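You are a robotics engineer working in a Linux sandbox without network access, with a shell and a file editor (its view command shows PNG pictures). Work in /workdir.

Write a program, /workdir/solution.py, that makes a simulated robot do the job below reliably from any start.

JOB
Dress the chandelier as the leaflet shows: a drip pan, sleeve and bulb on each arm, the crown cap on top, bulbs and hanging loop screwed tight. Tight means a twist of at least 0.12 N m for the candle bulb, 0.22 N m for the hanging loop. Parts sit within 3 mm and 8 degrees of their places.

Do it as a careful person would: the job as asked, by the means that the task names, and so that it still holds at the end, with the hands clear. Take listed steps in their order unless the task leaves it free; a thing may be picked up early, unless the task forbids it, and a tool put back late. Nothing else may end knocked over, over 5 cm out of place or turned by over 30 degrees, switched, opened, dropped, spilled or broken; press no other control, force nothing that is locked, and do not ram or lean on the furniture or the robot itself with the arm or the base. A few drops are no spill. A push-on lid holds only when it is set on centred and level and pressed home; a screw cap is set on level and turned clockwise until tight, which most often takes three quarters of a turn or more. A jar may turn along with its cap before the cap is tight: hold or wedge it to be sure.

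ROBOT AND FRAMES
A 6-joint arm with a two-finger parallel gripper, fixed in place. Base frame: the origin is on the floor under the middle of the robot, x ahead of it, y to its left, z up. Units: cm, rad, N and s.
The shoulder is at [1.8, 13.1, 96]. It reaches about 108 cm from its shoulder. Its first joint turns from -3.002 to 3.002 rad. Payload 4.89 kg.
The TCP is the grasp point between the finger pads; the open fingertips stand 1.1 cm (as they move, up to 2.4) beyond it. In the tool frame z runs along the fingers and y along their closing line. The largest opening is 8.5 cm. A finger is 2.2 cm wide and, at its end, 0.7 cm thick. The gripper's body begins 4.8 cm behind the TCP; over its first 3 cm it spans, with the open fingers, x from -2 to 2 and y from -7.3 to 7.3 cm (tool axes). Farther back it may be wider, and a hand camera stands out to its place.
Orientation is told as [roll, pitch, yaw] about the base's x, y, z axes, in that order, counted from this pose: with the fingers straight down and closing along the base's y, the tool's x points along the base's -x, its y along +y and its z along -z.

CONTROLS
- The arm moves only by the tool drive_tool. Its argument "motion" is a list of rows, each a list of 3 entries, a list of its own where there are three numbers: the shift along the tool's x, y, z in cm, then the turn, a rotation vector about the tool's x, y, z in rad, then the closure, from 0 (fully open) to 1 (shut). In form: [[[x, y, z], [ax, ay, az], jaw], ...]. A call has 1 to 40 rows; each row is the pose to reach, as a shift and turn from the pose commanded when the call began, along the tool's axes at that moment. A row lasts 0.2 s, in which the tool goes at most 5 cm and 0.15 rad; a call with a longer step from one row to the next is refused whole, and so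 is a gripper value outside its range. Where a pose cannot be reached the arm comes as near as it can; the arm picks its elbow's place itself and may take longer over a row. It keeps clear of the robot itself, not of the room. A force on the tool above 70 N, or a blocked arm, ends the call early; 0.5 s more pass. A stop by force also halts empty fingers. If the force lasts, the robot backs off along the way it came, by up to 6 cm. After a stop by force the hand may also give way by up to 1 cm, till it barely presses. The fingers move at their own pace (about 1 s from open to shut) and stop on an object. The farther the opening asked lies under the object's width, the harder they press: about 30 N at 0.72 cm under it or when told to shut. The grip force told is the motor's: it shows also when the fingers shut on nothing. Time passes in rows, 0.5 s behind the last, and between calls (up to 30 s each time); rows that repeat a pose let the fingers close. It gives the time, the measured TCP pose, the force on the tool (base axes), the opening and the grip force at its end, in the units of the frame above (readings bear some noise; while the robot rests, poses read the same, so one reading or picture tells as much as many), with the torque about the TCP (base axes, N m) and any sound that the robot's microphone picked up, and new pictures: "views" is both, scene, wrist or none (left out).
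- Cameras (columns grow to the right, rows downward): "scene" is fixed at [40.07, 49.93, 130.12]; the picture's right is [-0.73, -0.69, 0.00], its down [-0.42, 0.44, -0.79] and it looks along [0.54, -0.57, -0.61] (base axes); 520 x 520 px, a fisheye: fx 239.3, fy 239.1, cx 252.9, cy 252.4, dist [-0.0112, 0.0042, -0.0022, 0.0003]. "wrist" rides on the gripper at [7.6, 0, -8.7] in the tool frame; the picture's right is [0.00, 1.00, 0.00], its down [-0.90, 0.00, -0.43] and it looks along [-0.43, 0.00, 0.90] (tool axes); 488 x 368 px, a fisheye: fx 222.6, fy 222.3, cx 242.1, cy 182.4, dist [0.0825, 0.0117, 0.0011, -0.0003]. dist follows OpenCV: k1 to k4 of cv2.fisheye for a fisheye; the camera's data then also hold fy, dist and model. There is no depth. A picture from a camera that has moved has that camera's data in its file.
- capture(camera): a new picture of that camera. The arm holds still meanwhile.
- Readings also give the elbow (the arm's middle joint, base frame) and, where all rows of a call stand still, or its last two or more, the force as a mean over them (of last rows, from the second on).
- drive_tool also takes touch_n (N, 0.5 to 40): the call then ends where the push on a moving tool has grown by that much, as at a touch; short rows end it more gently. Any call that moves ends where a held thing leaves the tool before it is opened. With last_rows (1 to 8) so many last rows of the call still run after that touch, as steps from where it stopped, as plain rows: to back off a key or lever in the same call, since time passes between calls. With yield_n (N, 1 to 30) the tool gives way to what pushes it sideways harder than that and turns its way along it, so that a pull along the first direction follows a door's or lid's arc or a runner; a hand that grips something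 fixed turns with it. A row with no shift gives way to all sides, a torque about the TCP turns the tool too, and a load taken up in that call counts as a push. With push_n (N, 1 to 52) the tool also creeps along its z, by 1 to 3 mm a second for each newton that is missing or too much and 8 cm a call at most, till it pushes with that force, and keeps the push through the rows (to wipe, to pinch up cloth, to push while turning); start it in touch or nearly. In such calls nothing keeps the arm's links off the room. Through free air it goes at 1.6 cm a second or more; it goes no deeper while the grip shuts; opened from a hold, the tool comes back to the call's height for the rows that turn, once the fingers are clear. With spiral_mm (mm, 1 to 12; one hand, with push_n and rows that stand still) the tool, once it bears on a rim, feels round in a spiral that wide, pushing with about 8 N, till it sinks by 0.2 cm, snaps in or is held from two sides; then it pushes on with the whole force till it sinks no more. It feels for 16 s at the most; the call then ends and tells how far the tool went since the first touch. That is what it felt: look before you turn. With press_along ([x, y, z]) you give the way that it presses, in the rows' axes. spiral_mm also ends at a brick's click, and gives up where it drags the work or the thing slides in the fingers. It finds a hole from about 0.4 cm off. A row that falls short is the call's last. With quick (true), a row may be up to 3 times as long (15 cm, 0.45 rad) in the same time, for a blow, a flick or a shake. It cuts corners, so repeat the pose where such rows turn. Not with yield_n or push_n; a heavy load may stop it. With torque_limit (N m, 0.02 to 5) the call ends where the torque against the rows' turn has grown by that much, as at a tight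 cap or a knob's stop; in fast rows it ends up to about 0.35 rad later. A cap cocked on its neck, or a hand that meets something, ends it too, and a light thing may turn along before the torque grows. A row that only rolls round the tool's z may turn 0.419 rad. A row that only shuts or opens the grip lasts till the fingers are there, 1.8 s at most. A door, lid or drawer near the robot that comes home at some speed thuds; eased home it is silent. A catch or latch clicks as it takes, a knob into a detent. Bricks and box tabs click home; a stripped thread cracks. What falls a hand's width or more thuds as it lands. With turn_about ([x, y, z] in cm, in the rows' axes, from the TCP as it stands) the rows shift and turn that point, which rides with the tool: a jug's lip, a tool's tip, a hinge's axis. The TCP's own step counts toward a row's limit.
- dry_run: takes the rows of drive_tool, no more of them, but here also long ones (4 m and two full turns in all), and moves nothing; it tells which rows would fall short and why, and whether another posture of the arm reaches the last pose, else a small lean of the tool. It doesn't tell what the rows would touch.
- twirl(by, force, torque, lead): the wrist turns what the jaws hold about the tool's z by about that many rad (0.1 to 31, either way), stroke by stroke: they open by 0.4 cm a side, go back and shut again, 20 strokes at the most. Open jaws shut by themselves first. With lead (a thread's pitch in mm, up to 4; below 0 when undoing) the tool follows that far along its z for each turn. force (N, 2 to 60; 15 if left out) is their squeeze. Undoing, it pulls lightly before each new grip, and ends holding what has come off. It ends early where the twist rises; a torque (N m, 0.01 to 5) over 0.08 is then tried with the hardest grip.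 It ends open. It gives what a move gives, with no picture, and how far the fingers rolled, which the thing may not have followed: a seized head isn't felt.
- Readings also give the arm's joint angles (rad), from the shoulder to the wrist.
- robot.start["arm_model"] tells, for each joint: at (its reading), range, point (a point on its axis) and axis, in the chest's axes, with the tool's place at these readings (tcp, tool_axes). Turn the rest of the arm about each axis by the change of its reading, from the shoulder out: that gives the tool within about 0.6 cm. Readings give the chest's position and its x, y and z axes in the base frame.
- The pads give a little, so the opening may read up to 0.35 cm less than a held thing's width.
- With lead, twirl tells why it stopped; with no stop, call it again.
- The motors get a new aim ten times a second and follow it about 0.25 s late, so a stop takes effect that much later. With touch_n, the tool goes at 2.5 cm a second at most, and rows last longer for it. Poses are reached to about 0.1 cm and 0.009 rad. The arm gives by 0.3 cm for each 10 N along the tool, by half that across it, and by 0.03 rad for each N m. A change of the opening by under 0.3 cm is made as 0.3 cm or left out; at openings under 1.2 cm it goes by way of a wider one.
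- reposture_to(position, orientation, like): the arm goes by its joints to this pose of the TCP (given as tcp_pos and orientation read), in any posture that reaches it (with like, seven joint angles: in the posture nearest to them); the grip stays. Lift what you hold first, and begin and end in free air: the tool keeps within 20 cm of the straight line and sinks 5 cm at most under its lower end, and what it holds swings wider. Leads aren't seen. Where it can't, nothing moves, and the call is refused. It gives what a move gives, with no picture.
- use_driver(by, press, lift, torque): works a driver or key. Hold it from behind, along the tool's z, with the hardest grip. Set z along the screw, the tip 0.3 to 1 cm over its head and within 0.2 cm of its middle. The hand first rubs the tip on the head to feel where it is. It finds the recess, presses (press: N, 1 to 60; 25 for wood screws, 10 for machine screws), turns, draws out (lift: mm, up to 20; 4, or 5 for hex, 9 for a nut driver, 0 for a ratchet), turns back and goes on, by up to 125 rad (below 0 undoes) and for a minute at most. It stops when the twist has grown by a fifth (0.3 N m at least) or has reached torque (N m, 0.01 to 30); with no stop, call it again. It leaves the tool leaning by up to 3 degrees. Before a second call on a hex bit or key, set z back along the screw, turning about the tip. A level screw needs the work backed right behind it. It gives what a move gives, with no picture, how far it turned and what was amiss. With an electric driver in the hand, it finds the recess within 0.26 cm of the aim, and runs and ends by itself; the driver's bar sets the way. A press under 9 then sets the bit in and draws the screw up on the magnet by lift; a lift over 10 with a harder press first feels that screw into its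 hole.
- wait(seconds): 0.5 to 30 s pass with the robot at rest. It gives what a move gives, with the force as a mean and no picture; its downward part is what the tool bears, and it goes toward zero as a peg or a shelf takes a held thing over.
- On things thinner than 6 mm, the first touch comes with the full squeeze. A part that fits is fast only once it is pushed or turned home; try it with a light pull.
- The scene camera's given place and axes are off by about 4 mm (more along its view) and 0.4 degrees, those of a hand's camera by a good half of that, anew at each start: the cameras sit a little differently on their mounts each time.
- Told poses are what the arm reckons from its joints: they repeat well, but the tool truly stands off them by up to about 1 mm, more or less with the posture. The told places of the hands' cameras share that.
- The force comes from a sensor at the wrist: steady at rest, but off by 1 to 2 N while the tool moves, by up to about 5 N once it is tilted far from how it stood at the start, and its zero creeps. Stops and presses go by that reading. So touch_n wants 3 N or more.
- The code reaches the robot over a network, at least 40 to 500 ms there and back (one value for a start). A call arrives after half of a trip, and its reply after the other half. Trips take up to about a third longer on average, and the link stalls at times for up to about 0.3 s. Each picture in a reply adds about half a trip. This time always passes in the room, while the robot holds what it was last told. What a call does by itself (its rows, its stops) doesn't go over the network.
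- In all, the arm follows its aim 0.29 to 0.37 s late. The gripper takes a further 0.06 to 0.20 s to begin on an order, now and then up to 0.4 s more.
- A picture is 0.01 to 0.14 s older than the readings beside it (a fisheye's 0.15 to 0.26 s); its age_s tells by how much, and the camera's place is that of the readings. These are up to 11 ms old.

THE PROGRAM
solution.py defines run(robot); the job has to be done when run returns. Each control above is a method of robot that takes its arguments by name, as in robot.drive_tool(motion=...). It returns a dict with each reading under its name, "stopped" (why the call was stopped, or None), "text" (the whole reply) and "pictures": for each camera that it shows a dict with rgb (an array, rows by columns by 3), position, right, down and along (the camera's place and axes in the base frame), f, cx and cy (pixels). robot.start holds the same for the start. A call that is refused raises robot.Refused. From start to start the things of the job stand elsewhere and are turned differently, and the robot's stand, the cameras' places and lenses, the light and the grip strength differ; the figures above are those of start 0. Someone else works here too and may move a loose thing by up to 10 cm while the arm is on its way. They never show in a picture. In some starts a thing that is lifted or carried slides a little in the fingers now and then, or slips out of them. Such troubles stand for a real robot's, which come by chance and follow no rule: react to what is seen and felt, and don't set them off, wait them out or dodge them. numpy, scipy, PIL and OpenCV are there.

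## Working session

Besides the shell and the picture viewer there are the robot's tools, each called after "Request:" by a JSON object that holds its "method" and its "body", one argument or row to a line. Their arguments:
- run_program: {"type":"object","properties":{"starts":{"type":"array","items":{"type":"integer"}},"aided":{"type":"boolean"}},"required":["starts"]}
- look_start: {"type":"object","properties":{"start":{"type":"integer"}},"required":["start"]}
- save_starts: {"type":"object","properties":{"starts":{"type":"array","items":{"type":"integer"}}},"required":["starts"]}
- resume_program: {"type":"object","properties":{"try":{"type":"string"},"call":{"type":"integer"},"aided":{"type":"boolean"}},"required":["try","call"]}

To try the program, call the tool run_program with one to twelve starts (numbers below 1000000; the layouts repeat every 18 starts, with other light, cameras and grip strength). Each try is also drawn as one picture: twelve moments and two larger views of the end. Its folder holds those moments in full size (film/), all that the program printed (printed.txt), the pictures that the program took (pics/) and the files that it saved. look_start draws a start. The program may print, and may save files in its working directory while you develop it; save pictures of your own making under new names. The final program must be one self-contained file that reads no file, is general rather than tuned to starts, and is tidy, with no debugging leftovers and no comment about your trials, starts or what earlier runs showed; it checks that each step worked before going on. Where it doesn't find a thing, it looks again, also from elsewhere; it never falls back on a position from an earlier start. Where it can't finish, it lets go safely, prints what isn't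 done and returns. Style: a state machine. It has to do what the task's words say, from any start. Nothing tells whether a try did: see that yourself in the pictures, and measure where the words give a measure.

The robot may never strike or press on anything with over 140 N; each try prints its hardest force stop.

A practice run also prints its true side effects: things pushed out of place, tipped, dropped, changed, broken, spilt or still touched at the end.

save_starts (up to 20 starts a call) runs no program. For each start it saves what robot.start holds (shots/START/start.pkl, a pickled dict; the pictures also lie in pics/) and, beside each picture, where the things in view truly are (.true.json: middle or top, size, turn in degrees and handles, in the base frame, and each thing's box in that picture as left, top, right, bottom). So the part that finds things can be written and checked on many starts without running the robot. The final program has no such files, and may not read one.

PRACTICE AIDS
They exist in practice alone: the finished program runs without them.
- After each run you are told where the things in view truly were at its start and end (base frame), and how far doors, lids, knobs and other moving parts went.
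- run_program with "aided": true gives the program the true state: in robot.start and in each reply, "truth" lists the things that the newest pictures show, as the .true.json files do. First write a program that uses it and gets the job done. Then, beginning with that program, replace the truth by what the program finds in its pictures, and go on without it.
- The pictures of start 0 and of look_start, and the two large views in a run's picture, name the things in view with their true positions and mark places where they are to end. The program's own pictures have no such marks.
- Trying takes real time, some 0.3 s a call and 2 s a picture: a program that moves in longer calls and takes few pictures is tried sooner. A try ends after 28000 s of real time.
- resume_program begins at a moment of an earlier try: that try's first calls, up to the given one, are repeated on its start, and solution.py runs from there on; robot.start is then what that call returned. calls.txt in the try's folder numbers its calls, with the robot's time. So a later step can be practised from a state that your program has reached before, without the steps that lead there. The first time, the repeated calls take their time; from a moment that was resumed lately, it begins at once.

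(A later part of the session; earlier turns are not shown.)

```bash
cd /workdir/dev; cat src/50_world.py
```

```text
# ---------------------------------------------------------------- what is where

class Thing:
    def __init__(self, shape, pose):
        self.shape, self.pose = shape, pose
        self.failures = 0
        self.slack = shape in THREADS       # it still has to be screwed tight

    @property
    def spheres(self):
        return placed(self.pose, self.shape.spheres)

    @property
    def middle(self):
        return self.spheres[:, :3].mean(0)


def reversed_pose(shape, pose):
    """The pose of a lying part that is turned end for end."""
    return pose.turned(turn(UP * np.pi), pose.apply(UP * (shape.spheres[:, 2].max() + .4) / 2 + UP * .3 * (shape is BULB)))


def touching(a, b):
    """How far two sets of spheres stay apart; below zero where they overlap."""
    return (np.linalg.norm(a[:, None, :3] - b[:, :3], axis=2) - a[:, None, 3] - b[:, 3]).min()


def largest_patch(cells, grain):
    """The largest connected patch among the marked cells, without what is thinner than grain; all cells if there is none."""
    count, labels, stats, _ = cv2.connectedComponentsWithStats(cv2.morphologyEx(np.uint8(cells), cv2.MORPH_OPEN, np.ones((grain, grain))))
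    return labels == (1 + stats[1:, 4].argmax() if count > 1 else 0)


class World:
    """The table, the chandelier, the furnishings and the parts, as last seen."""
    SEARCHES = [(BULB, 0, 1.75, 15, .35), (PAN, 0, 1.1, 1, .25), (CAP, 0, 1., 1, .25),
                (SLEEVE, 0, 5., 1, .2), (SLEEVE, 1, 1.3, 12, .3), (LOOP, 0, 1., 24, .3)]

    def __init__(self):
        self.chandelier = self.table = self.half = None
        self.furnishings, self.loose, self.fitted = [], [], []

    def things(self, *without):
        return [t for t in [self.chandelier] + self.furnishings + self.fitted + self.loose if t and t not in without]

    def spheres(self, *without):
        return np.vstack([t.spheres for t in self.things(*without)] + [np.zeros((0, 4))])

    def posts(self, shape):
        """The points on the table under the posts that still lack a part of this shape."""
        spots = [SOCKET_RADIUS * heading(i * np.pi / 2) for i in range(4)] if ORDER.count(shape) > 1 else [np.zeros(3)]
        return [p for p in self.chandelier.pose.apply(np.array(spots))
                if not any(t.shape is shape and np.linalg.norm((t.pose.p - p)[:2]) < 3 for t in self.fitted)]

    def masks(self, views, things):
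        """For each view the pixels that these things leave clear; the chandelier's flat foot hides nothing."""
        spheres = np.vstack([t.spheres[t.spheres[:, 2] > TABLE + .6] if t is self.chandelier else t.spheres for t in things])
        return [view.clear_of(spheres) for view in views]

    def sight(self, view, target, *without):
        """The pixels of a view in which nothing stands before the target, given as spheres."""
        spheres = self.spheres(*without)
        nearer = np.linalg.norm(spheres[:, :3] - view.camera.p, axis=1) < np.linalg.norm(target[:, :3] - view.camera.p, axis=1).mean()
        spheres = spheres[nearer & (spheres[:, 2] > target[:, 2].min())]
        apart = (np.linalg.norm(spheres[:, None, :3] - target[:, :3], axis=2) - target[:, 3]).min(1) > .5
        return view.clear_of(spheres[apart])

    def on_table(self, points, margin=0.):
        return (abs((points - self.table.p) @ self.table.R)[..., :2] + margin < self.half).all(-1)

    def ground(self, point):
        """The height of the highest thing that may bear a part at this place."""
        x, y, _ = abs(self.chandelier.pose.inverse().apply(point))
        tops = [t.shape.pieces[0][1][:, 2].max() for t in self.furnishings
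                if t.shape is not LEAFLET and (abs(t.pose.inverse().apply(point))[:2] < (15, 4)).all()]
        return TABLE + max(tops + [.75 * (x + y < 9.9)])

    def find_chandelier(self, views):
        plan = Plan(views, [v.free for v in views], (-60, -110), (120, 110), .5)
        fits = [fit(CHANDELIER, pose, views) for pose in plan.search(SOCKETS, UPRIGHT, 13, np.radians(np.arange(0, 90, 2)), .3, 4)]
        fits = [f for f in fits if f.match > .4 and f.seen > 1]
        if fits:
            self.chandelier = Thing(CHANDELIER, max(fits, key=lambda f: f.match).pose)
        return bool(fits)

    def find_furnishings(self, views):
        """The table's edges, the two wooden racks and the leaflet."""
        centre, self.furnishings = self.chandelier.pose.p, []
        masks = self.masks(views, [self.chandelier] + self.fitted)
        plan = Plan(views, masks, centre - 85, centre + 85, .5)
        middle, size, angle = cv2.minAreaRect(np.float32(plan.grid[largest_patch(plan.layer(TABLE, 'table') > .4, 5)][:, :2]))
        back = heading(math.radians(angle + 90 * (size[0] > size[1])))
        self.table = Pose(np.array([*middle, TABLE]), axes(UP, np.cross(back, UP) * np.sign(back[:2] @ middle)))
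        self.half = np.array([max(size), min(size)]) / 2
        for pose in plan.search(BLOCK, UPRIGHT, 2, np.radians(np.arange(0, 180, 5)), .42, 4, self.on_table):
            found, shape = max(((fit(s, pose, views, masks, spans=(6, 4, 3, 2, 1, 1)), s) for s in (BLOCK, BOARD)), key=lambda f: f[0].match)
            if found.match > .5 and all(t.shape is not shape for t in self.furnishings):
                self.furnishings.append(Thing(shape, found.pose))
        masks = self.masks(views, [self.chandelier] + self.fitted + self.furnishings)
        plan = Plan(views, masks, centre - 85, centre + 85, .5)
        yaws = bearing(self.table.R[:, 0]) + np.radians(np.arange(-60, 61, 3))
        fits = [fit(LEAFLET, pose, views, masks, (3, 3, .005, 1e-4, 1e-4, 1), spans=(12, 8, 6, 4, 3, 2, 1, 1))
                for pose in plan.search(LEAFLET, UPRIGHT, 0, yaws, .4, 3, lambda p: self.on_table(p, 12), 'other')]
        self.furnishings += [Thing(LEAFLET, f.pose) for f in sorted(fits, key=lambda f: -f.match)[:1]]

    def measure(self, shape, pose, views, masks):
        """Fits a resting part; one that stands on something else may stand at any height."""
        spheres = placed(pose, shape.spheres)
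        rise, lean = (.1, .01) if (spheres[:, 2] - spheres[:, 3]).min() > TABLE + .3 else (.005, 1e-4)
        return fit(shape, pose, views, masks, (1, 1, rise, lean, lean, 1 if abs(pose.R[2, 2]) < .9 else 1e-4))

    def measure_on_post(self, thing, views, rise=0.):
        """Fits a part that is on its post, taking it to be so much higher than thought."""
        pose = thing.pose.moved(UP * rise)
        masks = [self.sight(view, placed(pose, thing.shape.spheres), thing) for view in views]
        return fit(thing.shape, pose, views, masks, (.08, .08, .2, .02, .02, .2 if thing.shape is LOOP else 1e-4))

    def find_parts(self, views):
        """All parts that are not yet on the chandelier. Gives the names of those that stay missing."""
        tall = [self.chandelier] + self.fitted + [t for t in self.furnishings if t.shape is LEAFLET]
        masks = self.masks(views, tall)
        reach = self.table.apply(corners((*-self.half, 0), (*self.half, 0)))
        plan, candidates = Plan(views, masks, reach.min(0) - 3, reach.max(0) + 3, .3), []
        wanted = [shape for shape in ORDER]
        for thing in self.fitted:
            wanted.remove(thing.shape)
        for shape, rest, z, turns, floor in (s for s in self.SEARCHES if s[0] in wanted):
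            yaws = np.arange(turns) * (2 if shape is LOOP else 1) * np.pi / turns
            for pose in plan.search(shape, shape.rests[rest], z, yaws, floor, 24 if z > 3 else 12, lambda p: self.on_table(p, -1)):
                lifts = {0., self.ground(Thing(shape, pose).middle) - TABLE}
                for start, lift in itertools.product([pose] + [reversed_pose(shape, pose)] * (shape is BULB), lifts):
                    candidates.append((shape, self.measure(shape, start.moved(UP * lift), views, masks)))
        candidates += [(t.shape, self.measure(t.shape, t.pose, views, masks)) for t in self.loose]
        self.loose = []
        for threshold in (.72, .55):
            for shape, found in sorted(candidates, key=lambda c: -c[1].match):
                thing = Thing(shape, found.pose)
                if found.match > threshold and found.seen > .8 and shape in wanted and touching(thing.spheres, self.spheres()) > -.8:
                    self.loose.append(thing)
                    wanted.remove(shape)
            masks = self.masks(views, tall + self.loose)
            candidates = [(s, self.measure(s, f.pose, views, masks)) for s, f in candidates if s in wanted and f.match > .25]
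        return [shape.name for shape in wanted]
```

```bash
cd /workdir/dev; cat src/55_plan.py
```

```text
# ---------------------------------------------------------------- planning

class Space:
    """How far the arm, the hand and its load (spheres in the tool frame) stay clear of everything; and ways through it."""
    TIGHT, FREE, ROOMY = .2, 1.4, 2.

    def __init__(self, kinematics, world, *without):
        self.kinematics, self.world = kinematics, world
        self.spheres = world.spheres(*without)
        self.tree, self.radii = cKDTree(self.spheres[:, :3]), np.append(self.spheres[:, 3], 0)
        self.floor = TABLE if world.table else TABLE + 28

    def to_walls(self, points):
        """The distance to the wall behind the table and to what stands beside it."""
        if not self.world.table:
            return np.full(points.shape[:-1], np.inf)
        x, y, z = np.moveaxis((points - self.world.table.p) @ self.world.table.R, -1, 0)
        return np.minimum(self.world.half[1] - y, np.maximum(self.world.half[0] - abs(x), z - 16))

    def to_things(self, points, reach):
        distance, index = self.tree.query(points, 3, distance_upper_bound=reach + 2 * self.ROOMY)
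        return (distance - self.radii[index]).min(-1)

    def clearance(self, poses, opening, load=None):
        """One figure for each pose; below zero where something touches or the arm cannot reach."""
        q, slack = self.kinematics.solve(poses)
        result, points = np.full(len(q), -9.), np.vstack([corners(*box) for box in hand_boxes(opening)])
        reached = np.flatnonzero(slack > 0)
        for batch in (reached[i:i + 200] for i in range(0, len(reached), 200)):
            (p, R), links = self.kinematics.chain(q[batch])
            arm = np.linspace(links[:, :, 0], links[:, :, 1], 6, axis=2).reshape(len(p), -1, 3)
            hand = points @ R.swapaxes(1, 2) + p[:, None]
            lowest = hand[..., 2].min(1)
            clear = [hand_gap(Pose(p, R), opening, self.spheres), self.to_walls(hand).min(1),
                     hand[:, points[:, 2] < -3, 2].min(1) - self.floor - .5,
                     np.minimum.reduce([self.to_things(arm, 4.4), self.to_walls(arm), arm[..., 2] - self.floor]).min(1) - 4.4]
            if load is not None:
                held = load[:, :3] @ R.swapaxes(1, 2) + p[:, None]
                clear.append((self.to_things(held, 1.8) - load[:, 3]).min(1))
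                lowest = np.minimum(lowest, (held[..., 2] - load[:, 3]).min(1) + .4)
            # The fingertips and the load may come close to the table, but do not count as free there.
            clear.append(np.interp(lowest - self.floor, (0, .12, 4, 6), (-1, .8, self.FREE, self.ROOMY)))
            result[batch] = np.minimum.reduce(clear)
        return result.reshape(poses.p.shape[:-1])

    def way_out(self, pose, opening, load=None):
        """Poses that lead in straight legs from a tight place into the open, without coming closer to anything; or None."""
        back, steps = -pose.R[:, 2], np.append(np.arange(0, 6, .5), np.arange(6, 24))
        if load is not None:
            # A part may brush what it already rests against.
            touch = (self.to_things(pose.apply(load[:, :3]), 1.8) - load[:, 3]).min()
            load = load - np.array([0, 0, 0, max(.5 - touch, 0)])
        need, lift = min(self.TIGHT, self.clearance(pose, opening, load) - .04), UP * (0. if load is None else .6)
        poses = pose.moved(lift + steps[:, None] * unit(np.array([back, back + UP, UP] if load is None else [UP, back + UP, back]))[:, None])
        clear = self.clearance(poses, opening, load)
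        worst = np.minimum.accumulate(clear, 1)
        cost = (.04 * steps + .05 * np.arange(3)[:, None] - 2 * np.minimum(worst, .8) - clear
                - np.minimum(clear, 1).cumsum(1) / (1 + np.arange(len(steps))))
        cost[(worst < max(need, min(worst[0, 0] - .1, .45))) | (clear < self.FREE) | (steps < 5)] = np.inf
        if np.isfinite(cost).any():
            return [pose.moved(lift), poses.at(np.unravel_index(cost.argmin(), cost.shape))]
        return self.wriggle(pose, opening, load, need)

    def wriggle(self, pose, opening, load, need):
        """Climbs toward more room by small random steps, keeping the best paths, and straightens the first to get out."""
        chance, paths, worst = np.random.default_rng(0), [[pose]], np.array([self.ROOMY])
        for count in range(70):
            parent = chance.integers(len(paths), size=250)
            ends, size = Pose.stack([path[-1] for path in paths]).at(parent), .3 + .02 * count
            swings = turn(chance.normal(size=(250, 3)) * .02 * size * (count > 3 or load is None))
            poses = Pose(ends.p + unit(chance.normal((0, 0, .3), 1, (250, 3))) * min(size, .8), swings @ ends.R)
            clear, away = self.clearance(poses, opening, load), np.linalg.norm(poses.p - pose.p, axis=1)
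            score = clear + np.minimum(worst[parent], clear) + .1 * away + .03 * poses.p[:, 2] + chance.normal(0, .05, 250)
            best = [i for i in np.argsort(-score)[:25] if clear[i] >= need]
            if not best:
                return None
            paths, worst = [paths[parent[i]] + [poses.at(i)] for i in best], np.minimum(worst[parent], clear)[best]
            if clear[best[0]] >= self.FREE + .2 and away[best[0]] >= 5:
                return self.straightened(paths[0], opening, load)[1:]
        return None

    def straightened(self, path, opening, load):
        clear, kept = self.clearance(Pose.stack(path), opening, load), [0]
        while kept[-1] < len(path) - 1:
            i = kept[-1]
            kept.append(next((k for k in range(len(path) - 1, i + 1, -2) if (
                self.clearance(Pose.stack([path[i].blend(path[k], (n - i) / (k - i)) for n in range(i, k)]), opening, load)
                >= np.minimum(clear[i:k], .9) - .05).all()), i + 1))
        return [path[i] for i in kept]

    def leg(self, a, b):
        """Poses along the straight line between two sets of joint angles."""
        n = 2 + int(abs(b - a) @ (90, 90, 60, 30, 30, 12) / 1.5)
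        return self.kinematics.chain(np.linspace(a, b, n))[0]

    def route(self, start, goal, opening, load=None):
        """Legs in joint space from one pose to another that keep well clear, as arrays of poses; or None."""
        ends = Pose.stack([start, goal])
        (a, b), at_ends = self.kinematics.solve(ends)[0], self.clearance(ends, opening, load)

        def passable(one, other):
            poses = self.leg(one, other)
            away = np.linalg.norm(poses.p - ends.p[:, None], axis=2)
            need = np.minimum((at_ends[:, None] - .15 + .08 * away).min(0), self.FREE)
            if load is not None and not self.world.on_table(poses.p[away.min(0) > 12], -4).all():
                return False
            return all((self.clearance(poses.at(part), opening, load) >= need[part]).all() for part in (np.s_[::6], np.s_[:]))

        def stops(end, q, shifts):
            poses = end.moved(shifts)
            free = self.kinematics.solve(poses)[0][self.clearance(poses, opening, load) > self.FREE]
            return [q] + list(itertools.islice((via for via in free if passable(q, via)), 8))

        if at_ends[1] < 0:
            return None
        if passable(a, b):
            return [self.leg(a, b)]
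        inward = unit((self.kinematics.origin - ends.p) * (1, 1, 0))
        raised = [np.array([UP * up + way * pull for up in (7, 14, 22, 32) for pull in (0, 8, 20)]) for way in inward]
        scattered = np.random.default_rng(0).normal((0, 0, 14), (10, 10, 8), (60, 3))
        for shifts in (raised, (scattered, scattered)):
            ways = [np.array([a, out, down, b]) for out, down in itertools.product(*map(stops, (start, goal), (a, b), shifts))]
            for way in sorted(ways, key=lambda w: (abs(np.diff(w, axis=0)) @ (3, 3, 2, 1, 1, .3)).sum()):
                if passable(way[1], way[2]):
                    return [self.leg(one, other) for one, other in zip(way, way[1:]) if (one != other).any()]
        return None


# A pick has the tool's pose and opening; a delivery has the tool's poses for looking, for hovering and for letting go.
Pick = namedtuple('Pick', 'cost thing part grip pitch pose opening')
Delivery = namedtuple('Delivery', 'cost spot look hover release')


class Planner:
    """Chooses how parts are taken, where they go, and how the hand turns them."""
    AWKWARD = 4.5       # a part that costs more than this to fit is first set aside

    def __init__(self, kinematics, world):
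        self.kinematics, self.world = kinematics, world

    def space(self, *without):
        return Space(self.kinematics, self.world, *without)

    def strain(self, poses, clearance):
        """The cost of a tight place and of an awkward posture."""
        slack, rise = self.kinematics.solve(poses)[1].reshape(clearance.shape), poses.R[..., 2, 2]
        cost = 4 * np.maximum(.8 - clearance, 0) + 4 * np.maximum(.2 - slack, 0) + .6 * (1 + rise) ** 2
        return np.where((clearance >= Space.TIGHT) & (rise < .1), cost, np.inf)

    @staticmethod
    def grip_poses(thing, part, grip, ways):
        """Tool poses and their costs for rows of azimuth, pitch, roll, offset across the pads and depth in the fingers."""
        azimuth, pitch, roll, offset, depth = ways.T
        frame = part * grip.frame
        R = frame.R @ hand_axes(*np.radians([azimuth, pitch, roll]))
        x, y, z = R[:, 2].T
        across = np.clip(offset - .5 * x, -.75, .75)
        below = abs(x) * PAD + x * across + abs(y) * (grip.width / 2 + 1.3) - y * grip.aside
        bite = np.minimum((frame.p[2] - TABLE - .17 - below) / np.maximum(-z, .01), depth)
        poses = Pose(frame.p, R) * Pose(np.column_stack([-across, 0 * x + grip.aside, bite - fingertip(grip.width)]), np.eye(3))
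        cost = 2 * abs(pitch - grip.best) / grip.most + 4 * abs(y) + abs(roll) / 5 + 1.5 * abs(offset) + 1.2 - bite
        sound = ((bite > .25) & (z < -.3) & (abs(y) < (.15 if thing.shape is LOOP else .55)) & (depth < 1.21)
                 & (abs(pitch) >= grip.least) & (abs(pitch) <= grip.most) & (abs(roll) <= 7 * (thing.shape is SLEEVE)))
        return poses.at(sound), cost[sound] + (not grip.firm), ways[sound]

    def picks(self, thing, firm, rounds):
        """Ways to close the fingers on a part without touching anything else, the best first.

        A grid of grips is refined in some rounds by scattering new ones round those with most room."""
        space, chance, found = self.space(thing), np.random.default_rng(thing.failures), []
        parts = [thing.pose] + [reversed_pose(SLEEVE, thing.pose)] * bool(thing.shape is SLEEVE and thing.pose.R[2, 2] < .7)
        grid = np.array(list(itertools.product(range(0, 360, 10), range(-150, 151, 10), [0], [0], [1.2])), float)

        def room(poses, width, gap):
            own = hand_gap(poses, width + gap, thing.spheres) + .15
            return np.minimum(space.clearance(poses, width + gap), np.where(own > .25, own + .25, own))

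        for part, grip in itertools.product(parts, [g for g in GRIPS[thing.shape] if g.firm or not firm]):
            poses, cost, ways = self.grip_poses(thing, part, grip, grid)
            for spread in .75 ** np.arange(rounds if len(ways) else 0):
                ways = ways[np.argsort(.1 * cost - np.minimum(room(poses, grip.width, .7), .8))]
                best = ways[np.sort(np.unique(ways[:, :2] // (15, 45), axis=0, return_index=True)[1])[:int(10 + 50 * spread)]]
                scatter = chance.normal(size=(900 // len(best), *best.shape)) * (10, 10, 4 * (thing.shape is SLEEVE), .5, .5) * spread
                poses, cost, ways = self.grip_poses(thing, part, grip, np.vstack([best, *(best + scatter)]))
            for gap in (1.8, 1.1, .7)[:3 if len(ways) else 0]:
                total = cost + self.strain(poses, room(poses, grip.width, gap)) + .3 / gap
                found += [Pick(total[i], thing, part, grip, ways[i, 1], poses.at(i), grip.width + gap)
                          for i in np.flatnonzero(np.isfinite(total))]
        return sorted(found, key=lambda pick: pick.cost)

    def leave(self, pick):
        """The ways out of a pick with the empty hand and with the part, or None if one is lacking."""
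        empty = self.space().way_out(pick.pose, pick.opening)
        load = placed(pick.pose.inverse(), pick.thing.spheres)
        laden = empty and self.space(pick.thing).way_out(pick.pose, pick.grip.width, load)
        return laden and (empty, laden)

    def deliveries(self, thing, held, width):
        """Ways to put a part, held in this pose in the tool frame, on a post; the best first."""
        space, mount, found = self.space(thing), MOUNTS[thing.shape], []
        load = placed(held, thing.shape.spheres)
        turns = Pose(np.zeros((36, 3)), turn(np.outer(np.arange(36) * np.pi / 18, UP))) * held.inverse()
        ahead = unit(np.cross(turns.R[:, :, 1], UP))
        heights = np.append(mount.rest + np.arange(3) * .5, np.linspace(mount.rest, mount.entry + .8, 4)[1:])
        for spot in self.world.posts(thing.shape):
            poses = turns.moved(spot + heights[:, None, None] * UP)
            clear = np.minimum(space.clearance(poses, width + 1.6), space.clearance(poses, width) + .6)
            release = np.array([self.strain(poses.at(i), clear[i:].min(0)) + .2 * i for i in range(3 if thing.shape is PAN else 1)])
            looks = poses.at(-1).moved(np.array([3.5, 1.5, 0])[:, None, None] * ahead + 1.8 * UP)
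            look = self.strain(looks, space.clearance(looks, width, load) - .6) + np.array([0, .5, 1])[:, None]
            q = self.kinematics.solve(Pose.stack([poses.at(0), looks.at(0)]))[0].reshape(2, -1, 6)
            cost = np.where(abs(q[0] - q[1]).max(1) < 1.5, release.min(0) + look.min(0), np.inf)
            found += [Delivery(cost[i], spot, looks.at((look[:, i].argmin(), i)), poses.at((-1, i)), poses.at((release[:, i].argmin(), i)))
                      for i in np.flatnonzero(np.isfinite(cost))]
        return sorted(found, key=lambda delivery: delivery.cost)

    def set_downs(self, thing, held, width):
        """Ways to lay a held part on a free place of the table, turned so that it is easy to take again."""
        space, table, grip = self.space(thing), self.world.table, GRIPS[thing.shape][0]
        spots = table.apply(np.array(list(itertools.product(range(-48, 49, 3), range(-24, 25, 3), [0.]))))
        room = cKDTree(space.spheres[:, :2]).query(spots[:, :2])[0]
        reach = np.linalg.norm((spots - self.kinematics.origin)[:, :2], axis=1)
        bad = np.maximum(12 - room, 0) / 2 + np.maximum(abs(reach - 64) - 10, 0) / 8 + np.linalg.norm(spots - thing.middle, axis=1) / 60
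        lowest, found = (thing.spheres[:, 2] - thing.spheres[:, 3]).min(), []
        for i in np.argsort(bad)[:12]:
            moved = thing.pose.moved(spots[i] - thing.middle * (1, 1, 0) - UP * lowest)
            parts = Pose.stack([moved.turned(turn(UP * a), spots[i]) for a in np.arange(18) * np.pi / 9])
            x, y, _ = ((.1 * heading(self.kinematics.outward(spots[i])) - UP) @ parts.R).T
            again = parts * Pose(grip.frame.p, hand_axes(np.arctan2(y, x), math.radians(grip.best))) * station(-1.4)
            poses = parts * held.inverse()
            cost = bad[i] + sum(self.strain(p, space.clearance(p.moved(UP * .3), width + 1.6)) for p in (poses, again, poses.moved(6 * UP)))
            found += [Delivery(cost[k], spots[i], *(poses.at(k).moved(UP * z) for z in (6, 1, 0))) for k in np.flatnonzero(np.isfinite(cost))]
        return sorted(found, key=lambda delivery: delivery.cost)

    def fetch(self, thing, aside=False):
        """The best pick from which a part can go straight onto the chandelier, or be set aside; else None."""
        best, limit = None, np.inf if aside else self.AWKWARD
        for rounds in (0, 8):
            tried, left = [], 10
            for pick in self.picks(thing, not aside, rounds):
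                if pick.cost >= limit - .2 or not left:
                    break
                if any(np.dot(pick.pose.gap(pose), (.3, 1)) < .15 or abs(pick.pitch - pitch) < 5 for pose, pitch in tried):
                    continue
                held = pick.pose.inverse() * pick.part
                ends = self.set_downs(thing, held, pick.grip.width) if aside else self.deliveries(thing, held, pick.grip.width)
                cost, left = pick.cost + (ends[0].cost * (not aside) if ends else np.inf), left - 1
                blocked = cost < limit and not self.leave(pick)
                tried.append((pick.pose, np.nan if blocked or aside else pick.pitch))
                if cost < limit and not blocked:
                    best, limit = pick._replace(cost=cost), cost
            if best and best.cost < 3:
                break
        return best

    def blockers(self, thing):
        """The loose parts that stand in the way of the best grip on this one."""
        world = copy.copy(self.world)
        world.loose = [thing]
        pick = Planner(self.kinematics, world).fetch(thing, aside=True)
        if not pick:
            return []
        poses = pick.pose.moved(np.arange(6)[:, None] * UP)
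        return [t for t in self.world.loose if t is not thing and hand_gap(poses, pick.opening, t.spheres).min() < 1]

    def arc(self, thing):
        """The best clockwise arc for turning a part on its post, as tool poses a notch apart, placed about zero; or None."""
        space, thread, arcs = self.space(thing), THREADS[thing.shape], []
        azimuths = self.kinematics.outward(thing.pose.p) + np.pi - np.arange(2 * NOTCHES) * 2 * np.pi / NOTCHES
        for tilt in np.radians(thread.tilts):
            R = hand_axes(azimuths, tilt)
            poses = Pose(thing.pose.p + UP * (thread.height + 1.25) - (fingertip(thread.width) - 1.25) * R[:, :, 2], R)
            q, slack = self.kinematics.solve(poses)
            clear = space.clearance(poses.moved(np.array([.6, -.9])[:, None, None] * UP), thread.clearing).min(0)
            free = (clear > .5) & (slack > .03)
            breaks = np.flatnonzero(~free[1:] | ~free[:-1] | (abs(np.diff(q, axis=0)).max(1) > .2)) + 1
            run = max(np.split(np.arange(len(free)), breaks), key=len)
            if len(run) > NOTCHES * (.55 if thing.shape is LOOP else .08):
                arcs.append((.55 * NOTCHES / len(run) + 2 * tilt, poses.at(run).moved(-thing.pose.p)))
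        return min(arcs, key=lambda arc: arc[0])[1] if arcs else None

    def outlook(self, thing):
        """A planner for the time when this part's turn has come and it is the last of its kind."""
        world = copy.copy(self.world)
        world.fitted = list(world.fitted)
        for shape in ORDER[len(world.fitted):ORDER.index(thing.shape) + ORDER.count(thing.shape) - 1]:
            spot = min(world.posts(shape), key=lambda p: np.linalg.norm(p - thing.middle))
            world.fitted.append(Thing(shape, UPRIGHT.moved(spot + UP * MOUNTS[shape].home)))
        world.loose = [t for t in world.loose if t is thing or ORDER.index(t.shape) > ORDER.index(thing.shape)]
        return Planner(self.kinematics, world)
```

```bash
cd /workdir/dev; cat src/60_arm.py; cat patch.py
```

```text
# ---------------------------------------------------------------- moving

class Mishap(Exception):
    """A step did not go as planned."""


class Arm:
    """Sends the tool along paths of base-frame poses and keeps the latest readings."""

    def __init__(self, robot):
        self.robot = robot
        self.closure = 0.
        self.read(robot.start)
        self.aim = self.pose

    def read(self, reply):
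        self.pose = Pose(np.array(reply['tcp_pos'], float),
                         Rotation.from_euler('xyz', reply['orientation']).as_matrix() * (-1, 1, -1))
        self.opening, self.squeeze = reply['gripper_width'], reply['gripper_force']
        self.force, self.torque = np.array(reply['contact_force'], float), np.array(reply['torque'], float)
        self.stopped = reply['stopped']

    def send(self, poses, **limits):
        """One call with these rows. Rows count from the commanded pose, which has to be reckoned along."""
        back = self.aim.inverse()
        rows = [[(back * a).p.tolist(), turn_of((back * a).R).tolist(), self.closure] for a in poses]
        self.read(self.robot.drive_tool(motion=rows, **limits))
        distance, angle = poses[-1].gap(self.pose)
        self.aim = self.pose if self.stopped or distance > .4 or angle > .03 else poses[-1]
        return not self.stopped and distance < .8 and angle < .1

    def anchor(self):
        """Counts the next move from where the tool truly is, which takes out the error of the moves before."""
        self.aim = self.pose

    def follow(self, poses, step=4.5, angle=.14, **limits):
        """Goes through the poses in straight legs; tells whether the tool got to the end."""
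        rows = along([self.aim] + list(poses), step, angle)
        while rows:
            n = next((i for i, a in enumerate(rows) if i == 39 or self.aim.gap(a)[1] > 2.8), len(rows))
            now, rows = rows[:n], rows[n:]
            if not self.send(now if rows else now + now[-1:], **limits):
                return False
        return True

    def creep(self, poses, step=.4, touch=8):
        """The same, slowly, and only until the tool touches something."""
        return self.follow(poses, step, step / 12, touch_n=touch)

    def feel(self):
        """Presses down lightly and feels round in a spiral; tells whether the load came to be held from the sides."""
        self.send([self.aim] * 3, push_n=6, spiral_mm=4, press_along=(-UP @ self.aim.R).tolist())
        self.anchor()
        return 'two sides' in (self.stopped or '')

    def twist(self, axis, readings=1):
        """The torque about the upright through this point, as the mean of some readings."""
        total = 0.
        for i in range(readings):
            if i:
                self.send([self.aim])
            total += self.torque[2] + np.cross(self.pose.p - axis, self.force)[2] / 100
        return total / readings

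    def jaws(self, opening):
        self.closure = float(np.clip(1 - opening / OPEN, 0, 1))
        self.send([self.aim] * 3)




# ================= development only
import pickle, sys, time, traceback
np.set_printoptions(precision=2, suppress=True, linewidth=250)
_log = open('log.txt', 'w'); _rec = []; _S = dict(pic=0, call=0, state='', truth=None, clock=0, job=None)
def L(*a): print(*a, file=_log, flush=True)
class _Robot:
    def __init__(s, r): s.r, s.start, s.Refused = r, r.start, r.Refused
    def __getattr__(s, n):
        def f(**k):
            rep = getattr(s.r, n)(**k); _S['call'] += 1; _S['rep'] = rep
            if rep.get('truth'): _S['truth'] = rep['truth']
            if 'clock' in rep: _S['clock'] = rep['clock']
            if rep.get('sound'): L('   SOUND', rep['sound'])
            if n == 'capture': _S['pic'] += 1; _S['picture'] = rep['pictures']['wrist']
            return rep
        return f
def _truth(name, p):
    c = [t for t in _S['truth'] or [] if t['name'] == name]
    if not c: return ''
    t = min(c, key=lambda t: np.linalg.norm(t['centre'] - p)); return f"T{t['centre']} {t['yaw']} {t['tilt']} d={t['centre'] - p}"
_MID = {'drip pan': .8, 'candle sleeve': 3.55, 'candle bulb': 4.85, 'crown cap': .75, 'hanging loop': 3.}
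_send = Arm.send
def send(self, poses, **k):
    ok = _send(self, poses, **k)
    L(f"   #{_S['call']} n{len(poses)}", *[a[:6] for a in k if a != 'press_along'], self.pose.p, 'e', self.pose.p - poses[-1].p, (1000 * turn_of(self.pose.R @ poses[-1].R.T)).round().astype(int), 'F', self.force, 'T', self.torque, 'w', self.opening, self.squeeze, (self.stopped or '').replace('stopped in ','')[:50])
    return ok
Arm.send = send
_fit = fit
def fit(shape, pose, views, *a, **k):
    f = _fit(shape, pose, views, *a, **k)
    if _S['state'] != 'survey':
        m = UP * _MID.get(shape.name, 0)
        L(f"   fit pic{_S['pic']} {shape.name} match {f.match:.2f} seen {f.seen:.2f} at", f.pose.apply(m), 'moved', f.pose.p - pose.p, np.degrees(turn_of(f.pose.R @ pose.R.T)).round(1), _truth(shape.name, f.pose.apply(m)))
        if _rec: _rec[-1]['fits'].append((shape.name, tuple(pose), tuple(f.pose)))
    return f
_look = Job.look
def look(self):
    v = _look(self); p = dict(_S['picture']); p['rgb'] = cv2.imencode('.png', p['rgb'])[1]
    _rec.append(dict(pic=p, state=_S['state'], tool=tuple(self.arm.pose), w=self.arm.opening, seat=tuple(self.seat), blue=v.blue, fits=[], truth=_S['truth'], call=_S['call'],
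                     held=self.held and tuple(self.held), things=[(t.shape.name, tuple(t.pose)) for t in self.world.things()]))
    return v
Job.look = look
def _wrap(n):
    state = getattr(Job, n)
    def step(self):
        _S['state'] = n; t = time.process_time()
        L(f"== {n} call {_S['call']} clock {_S['clock']}", self.thing.shape.name if self.thing else '', f'fitted {len(self.world.fitted)}', f'turns {self.turns:.2f} arc {len(self.arc.p)} tilt {np.degrees(np.arccos(-self.arc.R[0, 2, 2])):.0f}' if n == 'stroke' else '')
        if n == 'approach': p = self.pick; L(f'   pick aside={self.aside} cost {p.cost:.1f} h {p.grip.frame.p[2]} w {p.grip.width} pitch {p.pitch:.0f} open {p.opening:.1f} at', p.thing.middle)
        try: r = state(self)
        except Exception as e:
            L('!! MISHAP', n, repr(e)); _S['mis'] = _S.get('mis', 0) + 1
            if _S['mis'] >= PATIENCE: self.setbacks = 99
            raise
        if n == 'survey':
            L('   seat', self.seat.p, 1000 * turn_of(self.seat.R), 'chandelier', self.world.chandelier.pose.p, 'loose', len(self.world.loose), 'pics', _S['pic'], 'awkward', [(t.shape.name, t.middle) for t in self.awkward])
        if n == 'stroke' and not self.thing.slack: L(f'   TIGHT turns {self.turns:.2f}')
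        if time.process_time() - t > 3: L(f'   cpu {time.process_time() - t:.0f}')
        return r
    step.__name__ = n; setattr(Job, n, step)
for _n in 'survey choose approach grip carry set_down align insert check embrace stroke recover finish'.split(): _wrap(_n)
def run(robot):
    try: Job(_Robot(robot)).run()
    except Exception: L(traceback.format_exc()); print(traceback.format_exc()[-600:])
    pickle.dump(_rec, open('rec.pkl', 'wb'))
```

```bash
cd /workdir/dev; cat src/70_job.py
```

```text
# ---------------------------------------------------------------- the job

class Job:
    """The state machine. Each state is a method that does one step, checks it, and returns the next state."""
    PATIENCE = 24       # fresh starts and mishaps without progress, after which the job is given up
    # Rings of survey views about the arm's first axis: radius, degrees between views, tilt and swivel of the hand.
    SWEEPS = [[(51, 22, -.1, 0), (75, 14, -.05, 0)], [(42, 25, -.1, .9), (62, 17, -.1, -.9), (78, 15, .05, .9)],
              [(48, 21, -.1, -1.5), (68, 15, 0, 1.5)]]

    def __init__(self, robot):
        self.robot, self.arm, self.world = robot, Arm(robot), World()
        self.kinematics = Kinematics(robot.start)
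        self.planner = Planner(self.kinematics, self.world)
        self.home = self.arm.pose
        self.seat, self.blue = UPRIGHT, None        # the camera's error on the hand, and the table's colour
        self.awkward = []                           # parts that cannot go straight onto the chandelier
        self.thing = self.pick = self.delivery = None
        self.held, self.aside = None, False         # the part's pose in the hand, and whether it goes back to the table
        self.arc, self.notch, self.turns = None, 0, 0.
        self.attempts = self.setbacks = 0

    def run(self):
        state = self.survey
        while state:
            try:
                state = state()
            except (Mishap, self.robot.Refused) as trouble:
                print(f'{state.__name__}: {trouble}')
                self.setbacks += 1
                state = self.recover if self.setbacks < self.PATIENCE + 4 else None
        for shape in ORDER[len(self.world.fitted):]:
            print(f'Not done: a {shape.name} is not on.')
        for thing in self.world.fitted:
            if thing.slack:
                print(f'Not done: a {thing.shape.name} is not tight.')

    # ---- what the states share

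    def look(self):
        view = View(self.robot.capture(camera='wrist')['pictures']['wrist'], self.blue, self.arm.pose, self.arm.opening)
        view.camera, self.blue = view.told * self.seat, view.blue
        return view

    def situation(self):
        """The space round the hand, its opening and its load."""
        if self.held:
            return self.planner.space(self.thing), self.arm.opening, placed(self.held, self.thing.shape.spheres)
        return self.planner.space(), self.arm.opening, None

    def withdraw(self):
        """Leaves a tight place."""
        space, opening, load = self.situation()
        if space.clearance(self.arm.aim, opening, load) < Space.FREE:
            way = space.way_out(self.arm.aim, opening, load) or [self.arm.aim.moved(UP * 3)]
            if not self.arm.creep(way, .5, 15):
                raise Mishap('the way out is blocked')

    def travel(self, goal):
        """Goes to a pose in the open; tells whether there was a way."""
        space, opening, load = self.situation()
        legs = space.route(self.arm.aim, goal, opening, load)
        for leg in legs or []:
            if not self.arm.follow([leg.at(i) for i in range(len(leg.p) - 1, 0, -2)][::-1]):
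                raise Mishap(self.arm.stopped or 'the arm fell short')
        return bool(legs)

    def sweep(self, rings):
        """Pictures from above, from all places on these rings that look onto the table."""
        origin, views = self.kinematics.origin * (1, 1, 0), []
        ground = np.stack(np.meshgrid(np.arange(-110, 130, 1.5), np.arange(-130, 130, 1.5), [TABLE]), -1)[:, :, 0]
        blue = np.zeros(ground.shape[:2], np.uint8)
        poses = [Pose(origin + radius * heading(a) + UP * 109, hand_axes(a + swivel, tilt))
                 for radius, step, tilt, swivel in rings for a in np.radians(np.arange(-130 // step * step, 131, step))]
        seen = [View(picture) for picture in self.robot.start['pictures'].values()]
        while True:
            for view in seen:
                blue |= View.sample(view.colour['table'] * view.free, view.pixels(ground)) > .7
            hull = cv2.convexHull(np.float32(ground[largest_patch(blue, 3)][:, :2]))
            wanted = [i for i, a in enumerate(poses) if cv2.pointPolygonTest(hull, a.p[:2].tolist(), True) > -9]
            if not wanted:
                return views
            pose = poses.pop(min(wanted, key=lambda i: np.linalg.norm(poses[i].p - self.arm.pose.p)))
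            seen = [self.look()] if self.travel(pose) else []
            views += seen

    def circle(self, centre, swivels):
        """Pictures of a place from above, from several sides."""
        views = []
        for azimuth in self.kinematics.outward(centre) + np.radians(swivels):
            poses = (Pose(centre * (1, 1, 0) + UP * 109 - back * heading(azimuth), hand_axes(azimuth, -.1)) for back in (13, 9, 5))
            if any(self.travel(pose) for pose in poses):
                views.append(self.look())
        return views

    def find_again(self, thing):
        """Measures a resting part in a new picture; gives the fit."""
        view = self.look()
        return self.world.measure(thing.shape, thing.pose, [view], [self.world.sight(view, thing.spheres, thing)]), view

    def has_grip(self, width):
        return self.arm.squeeze > 6 and abs(self.arm.opening - width) < .75

    def let_go(self):
        self.held = None
        self.arm.jaws(self.pick.grip.width + 1.6)
        self.withdraw()

    def swing(self, notch):
        """Moves the open fingers along their arc round the part."""
        notches = np.linspace(self.notch, notch, 2 + abs(notch - self.notch) // 2).round().astype(int)
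        if not self.arm.follow([self.arc.at(i).moved(self.thing.pose.p) for i in notches]):
            raise Mishap(f'the hand cannot get round the {self.thing.shape.name}')
        self.notch = notch

    # ---- the states

    def survey(self):
        """Finds the chandelier, the furnishings and all loose parts."""
        world, views = self.world, []
        self.arm.jaws(OPEN)
        for rings in self.SWEEPS:
            views += self.sweep(rings)
            if not world.chandelier:
                if not views or not world.find_chandelier(views):
                    continue
                views += self.circle(world.chandelier.pose.p, (-150, -80, 80, 150))
                found, self.seat = calibrate(world.chandelier.pose, views)
                world.chandelier.pose = found.pose
            world.find_furnishings(views)
            if not world.find_parts(views):
                break
        if not world.chandelier:
            raise Mishap('the chandelier is not in sight')
        self.awkward = [t for t in world.loose if not self.planner.outlook(t).fetch(t)]
        return self.choose

    def choose(self):
        """Picks the next part of the leaflet's order, or a part that has to be set aside first."""
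        world, planner = self.world, self.planner
        self.thing, self.setbacks = next((t for t in world.fitted if t.slack), None), self.setbacks + 1
        if self.setbacks > self.PATIENCE or len(world.fitted) == len(ORDER) and not self.thing:
            return self.finish
        if self.thing:
            return self.check
        shape = ORDER[len(world.fitted)]
        due = sorted((t for t in world.loose if t.shape is shape), key=lambda t: (t.failures, t not in self.awkward))
        trapped = (t for t in self.awkward if t.shape is not shape)
        options = itertools.chain(((t, True) for t in trapped), ((t, False) for t in due if t in self.awkward),
                                  ((t, True) for t in due if t in self.awkward), ((t, False) for t in due), ((t, True) for t in due),
                                  ((other, True) for t in due for other in planner.blockers(t)))
        for self.thing, self.aside in options:
            self.pick = planner.fetch(self.thing, self.aside)
            if self.pick:
                return self.approach
        raise Mishap(f'no {shape.name} is within reach')

    def approach(self):
        """Goes over the part, measures it again, and puts the open fingers round it."""
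        thing, pick = self.thing, self.pick
        way = [pick.pose] + self.planner.leave(pick)[0]
        self.arm.jaws(pick.opening)
        if not self.travel(way[-1]):
            raise Mishap(f'no way leads to the {thing.shape.name}')
        found, view = self.find_again(thing)
        if found.seen > .25:
            if found.match < .45:
                raise Mishap(f'the {thing.shape.name} is no longer where it was')
            shift, thing.pose = found.pose * thing.pose.inverse(), found.pose
            if np.dot(pick.pose.gap(shift * pick.pose), (1, 3)) > .6:
                return self.choose
            self.pick, way = pick._replace(part=shift * pick.part, pose=shift * pick.pose), [shift * pose for pose in way]
        self.arm.anchor()
        if not self.arm.creep(way[::-1]) and self.arm.pose.gap(way[0])[0] > .25:
            raise Mishap(f'the fingers touched something on the way to the {thing.shape.name}')
        return self.grip

    def grip(self):
        """Centres the fingers by a last picture, closes them, and lifts."""
        thing, pick, arm = self.thing, self.pick, self.arm
        found, view = self.find_again(thing)
        shift = Pose(np.zeros(3), np.eye(3))
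        if found.match > .5 and found.seen > .25:
            shift, thing.pose = found.pose * thing.pose.inverse(), found.pose
        pose, part = shift * pick.pose, shift * pick.part
        if pose.gap(arm.pose)[0] > .08:
            arm.anchor()
            arm.creep([pose], .1)
        for harder in (0, .35):
            arm.jaws(pick.grip.width - .45 - harder)
            if arm.squeeze > 10:
                break
        if not self.has_grip(pick.grip.width):
            raise Mishap(f'the fingers missed the {thing.shape.name}')
        held = arm.pose.inverse() * part
        centre = (held * pick.grip.frame).p
        if pick.grip.firm:
            held = held.turned(shortest_turn(held.R[:, 2], unit(held.R[:, 2] * (1, 0, 1))), centre)
        self.held, self.attempts = held.moved(np.array([0, -pick.grip.aside - centre[1], 0])), 0
        thing.pose = part
        self.withdraw()
        return self.carry

    def carry(self):
        """Brings the part over its post, or over a free place on the table."""
        thing, width = self.thing, self.pick.grip.width
        ends = (self.planner.set_downs if self.aside else self.planner.deliveries)(thing, self.held, width)
        self.delivery = next((end for end in ends[:12] if self.travel(end.look)), None)
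        if not self.delivery:
            raise Mishap(f'there is no way with the {thing.shape.name}')
        if not self.has_grip(width):
            raise Mishap(f'the {thing.shape.name} has slipped out')
        return self.set_down if self.aside else self.align

    def set_down(self):
        thing, arm = self.thing, self.arm
        if arm.creep([self.delivery.hover], touch=6):
            arm.creep([self.delivery.release.moved(UP * -.3)], .1, 5)
        thing.pose = arm.pose * self.held
        thing.pose = thing.pose.moved(UP * (TABLE - (thing.spheres[:, 2] - thing.spheres[:, 3]).min()))
        self.let_go()
        found, view = self.find_again(thing)
        if found.match < .45:
            raise Mishap(f'the {thing.shape.name} is not where it was laid')
        thing.pose, self.awkward = found.pose, [t for t in self.awkward if t is not thing]
        return self.choose

    def align(self):
        """Measures the part in the hand and its post in one picture, and brings the one over the other."""
        thing, arm, mount = self.thing, self.arm, MOUNTS[self.thing.shape]
        view = self.look()
        found = fit(thing.shape, arm.pose * self.held, [view], spread=(.06, .03, .06, .005, .015, .005), frame=arm.pose.R)
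        self.held = arm.pose.inverse() * found.pose
        post = UPRIGHT.moved(self.delivery.spot)
        mask = self.world.sight(view, placed(post, mount.post.spheres), thing) & view.clear_of(placed(found.pose, thing.shape.spheres))
        seen = fit(mount.post, post, [view], [mask], (.06, .06, .03, 1e-4, 1e-4, 1e-4), spans=(3, 2, 1.5, 1, 1))
        spot = (seen.pose.p if seen.match > .4 and seen.seen > .2 else post.p) * (1, 1, 0) + UP * TABLE
        drop = (self.delivery.release * self.held).p[2] - TABLE
        upright = Pose(spot, shortest_turn(found.pose.R[:, 2], UP) @ found.pose.R) * self.held.inverse()
        self.delivery = self.delivery._replace(hover=upright.moved(UP * (mount.entry + .4)), release=upright.moved(UP * drop))
        arm.anchor()
        if not arm.follow([self.delivery.hover.moved(UP * .6)], 1.5):
            raise Mishap(arm.stopped or 'the arm fell short')
        return self.insert

    def insert(self):
        """Lowers the part onto its post; where it lands on something, the wrist feels round for the way in."""
        thing, arm, mount, delivery = self.thing, self.arm, MOUNTS[self.thing.shape], self.delivery
        end = delivery.release.moved(UP * (.1 if thing.shape in (PAN, SLEEVE) else -.5))
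        mouth = delivery.hover.moved(-UP * min(2., delivery.hover.p[2] - end.p[2]))
        arm.anchor()
        arm.follow([delivery.hover], .3)
        arm.anchor()
        entered = arm.creep([mouth], .12, 6) and arm.creep([end], .3, 7) and thing.shape not in THREADS or arm.feel()
        if not self.has_grip(self.pick.grip.width):
            raise Mishap(f'the {thing.shape.name} has slipped out')
        if (arm.pose * self.held).p[2] > TABLE + mount.caught or thing.shape in THREADS and not entered:
            self.attempts += 1
            if not arm.follow([arm.aim.moved(UP * (delivery.look.p - arm.aim.p)), delivery.look], 1.):
                raise Mishap(f'the {thing.shape.name} is stuck')
            if self.attempts > 2:
                raise Mishap(f'the {thing.shape.name} does not go on')
            return self.align
        self.world.loose.remove(thing)
        self.world.fitted.append(thing)
        thing.pose = Pose(delivery.spot + UP * mount.rest, (delivery.release * self.held).R)
        self.let_go()
        return self.check

    def check(self):
        """Looks whether the part sits where it belongs, from more sides if one picture leaves a doubt."""
        thing, world = self.thing, self.world

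        def sits(found):
            return found.match > .45 and found.seen > .3 and np.dot(found.pose.gap(thing.pose), (1, .5)) < .45
        views = [self.look()]
        if not sits(world.measure_on_post(thing, views)):
            views += self.circle(thing.pose.p, (-70, 0, 70))
            rises = np.arange(0, TABLE + MOUNTS[thing.shape].entry - thing.pose.p[2] + .3, .5)
            found = max((world.measure_on_post(thing, views, rise) for rise in rises), key=lambda f: f.match)
            if not sits(found):
                world.fitted.remove(thing)
                world.loose.append(thing)
                thing.pose, thing.slack = found.pose, thing.shape in THREADS
                raise Mishap(f'the {thing.shape.name} does not sit on its post')
        if thing.slack:
            return self.embrace
        self.setbacks = 0
        return self.choose

    def embrace(self):
        """Puts the open fingers round a bulb or the loop, and finds its axis by pictures from two sides."""
        thing, arm, thread = self.thing, self.arm, THREADS[self.thing.shape]
        self.arc, self.turns, space = self.planner.arc(thing), 0., self.planner.space()
        arm.jaws(thread.clearing)
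        for self.notch in range(0, len(self.arc.p) if self.arc else 0, NOTCHES // 12):
            pose = self.arc.at(self.notch).moved(thing.pose.p)
            way = space.way_out(pose, thread.clearing)
            if way and self.travel(way[-1]):
                break
        else:
            raise Mishap(f'the hand cannot get round the {thing.shape.name}')
        arm.anchor()
        if not arm.creep(way[::-1] + [pose]):
            raise Mishap(f'the fingers touched the {thing.shape.name} too soon')
        views = []
        for notch in (min(NOTCHES // 4, len(self.arc.p) - 1), 0):
            self.swing(notch)
            views.append(self.look())
        found = self.world.measure_on_post(thing, views)
        if found.match > .35:
            thing.pose = Pose(np.append(found.pose.p[:2], thing.pose.p[2]), axes(UP, found.pose.R[:, 0]))
        arm.anchor()
        return self.stroke

    def stroke(self):
        """Grips the part and turns it clockwise, to the arc's end or until the wrist feels the twist that it needs."""
        thing, arm, arc = self.thing, self.arm, self.arc
        thread, mount = THREADS[thing.shape], MOUNTS[thing.shape]
        by_faces = abs(arc.R[:NOTCHES // 2 + 1, :, 1] @ thing.pose.R[:, 0]).argmin()
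        self.swing(by_faces if thing.shape is LOOP else 0)
        idle, twist = arm.twist(thing.pose.p, 2), 0.
        arm.jaws(thread.holding)
        if not self.has_grip(thread.width):
            raise Mishap(f'the fingers missed the {thing.shape.name}')
        while self.notch < len(arc.p) - 1 and twist < thread.twist:
            gently = twist > .35 * thread.twist or arm.stopped
            steps = np.arange(min(2 if gently else 38, len(arc.p) - self.notch))
            poses = [arc.at(self.notch + i).moved(thing.pose.p - UP * thread.lead * i / NOTCHES) for i in steps]
            if not arm.follow(poses[1:], **({} if gently else {'torque_limit': .4 * thread.twist})) and gently:
                raise Mishap(f'the hand cannot turn the {thing.shape.name}')
            done = np.argmin([pose.gap(arm.aim)[1] for pose in poses])
            self.notch, self.turns = self.notch + done, self.turns + done / NOTCHES
            thing.pose = Pose(thing.pose.p - UP * thread.lead * done / NOTCHES, turn(-UP * 2 * np.pi * done / NOTCHES) @ thing.pose.R)
            twist = abs(arm.twist(thing.pose.p) - idle)
        loaded = arm.twist(thing.pose.p, 4 if twist > .5 * thread.twist else 1)
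        arm.jaws(thread.clearing)
        thing.pose.p[2] = max(thing.pose.p[2], TABLE + mount.home)
        if twist > .5 * thread.twist and abs(loaded - arm.twist(thing.pose.p, 4)) > .85 * thread.twist:
            thing.pose.p[2], thing.slack = TABLE + mount.home, False
            self.withdraw()
            return self.check
        if self.turns > (mount.rest - mount.home) / thread.lead + 4:
            raise Mishap(f'the {thing.shape.name} does not get tight')
        return self.stroke

    def recover(self):
        """Puts down what is still held and gets clear, before looking at everything again."""
        if self.thing:
            self.thing.failures += 1
        if self.held and self.has_grip(self.pick.grip.width):
            self.aside = True
            self.withdraw()
            return self.carry
        self.held = None
        if self.arm.squeeze > 3:
            self.arm.jaws(self.arm.opening + 1.2)
        self.withdraw()
        return self.survey if self.setbacks < self.PATIENCE else self.finish

    def finish(self):
        """Takes the hand clear of the work."""
        self.withdraw()
        self.travel(self.home)


def run(robot):
    Job(robot).run()
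```

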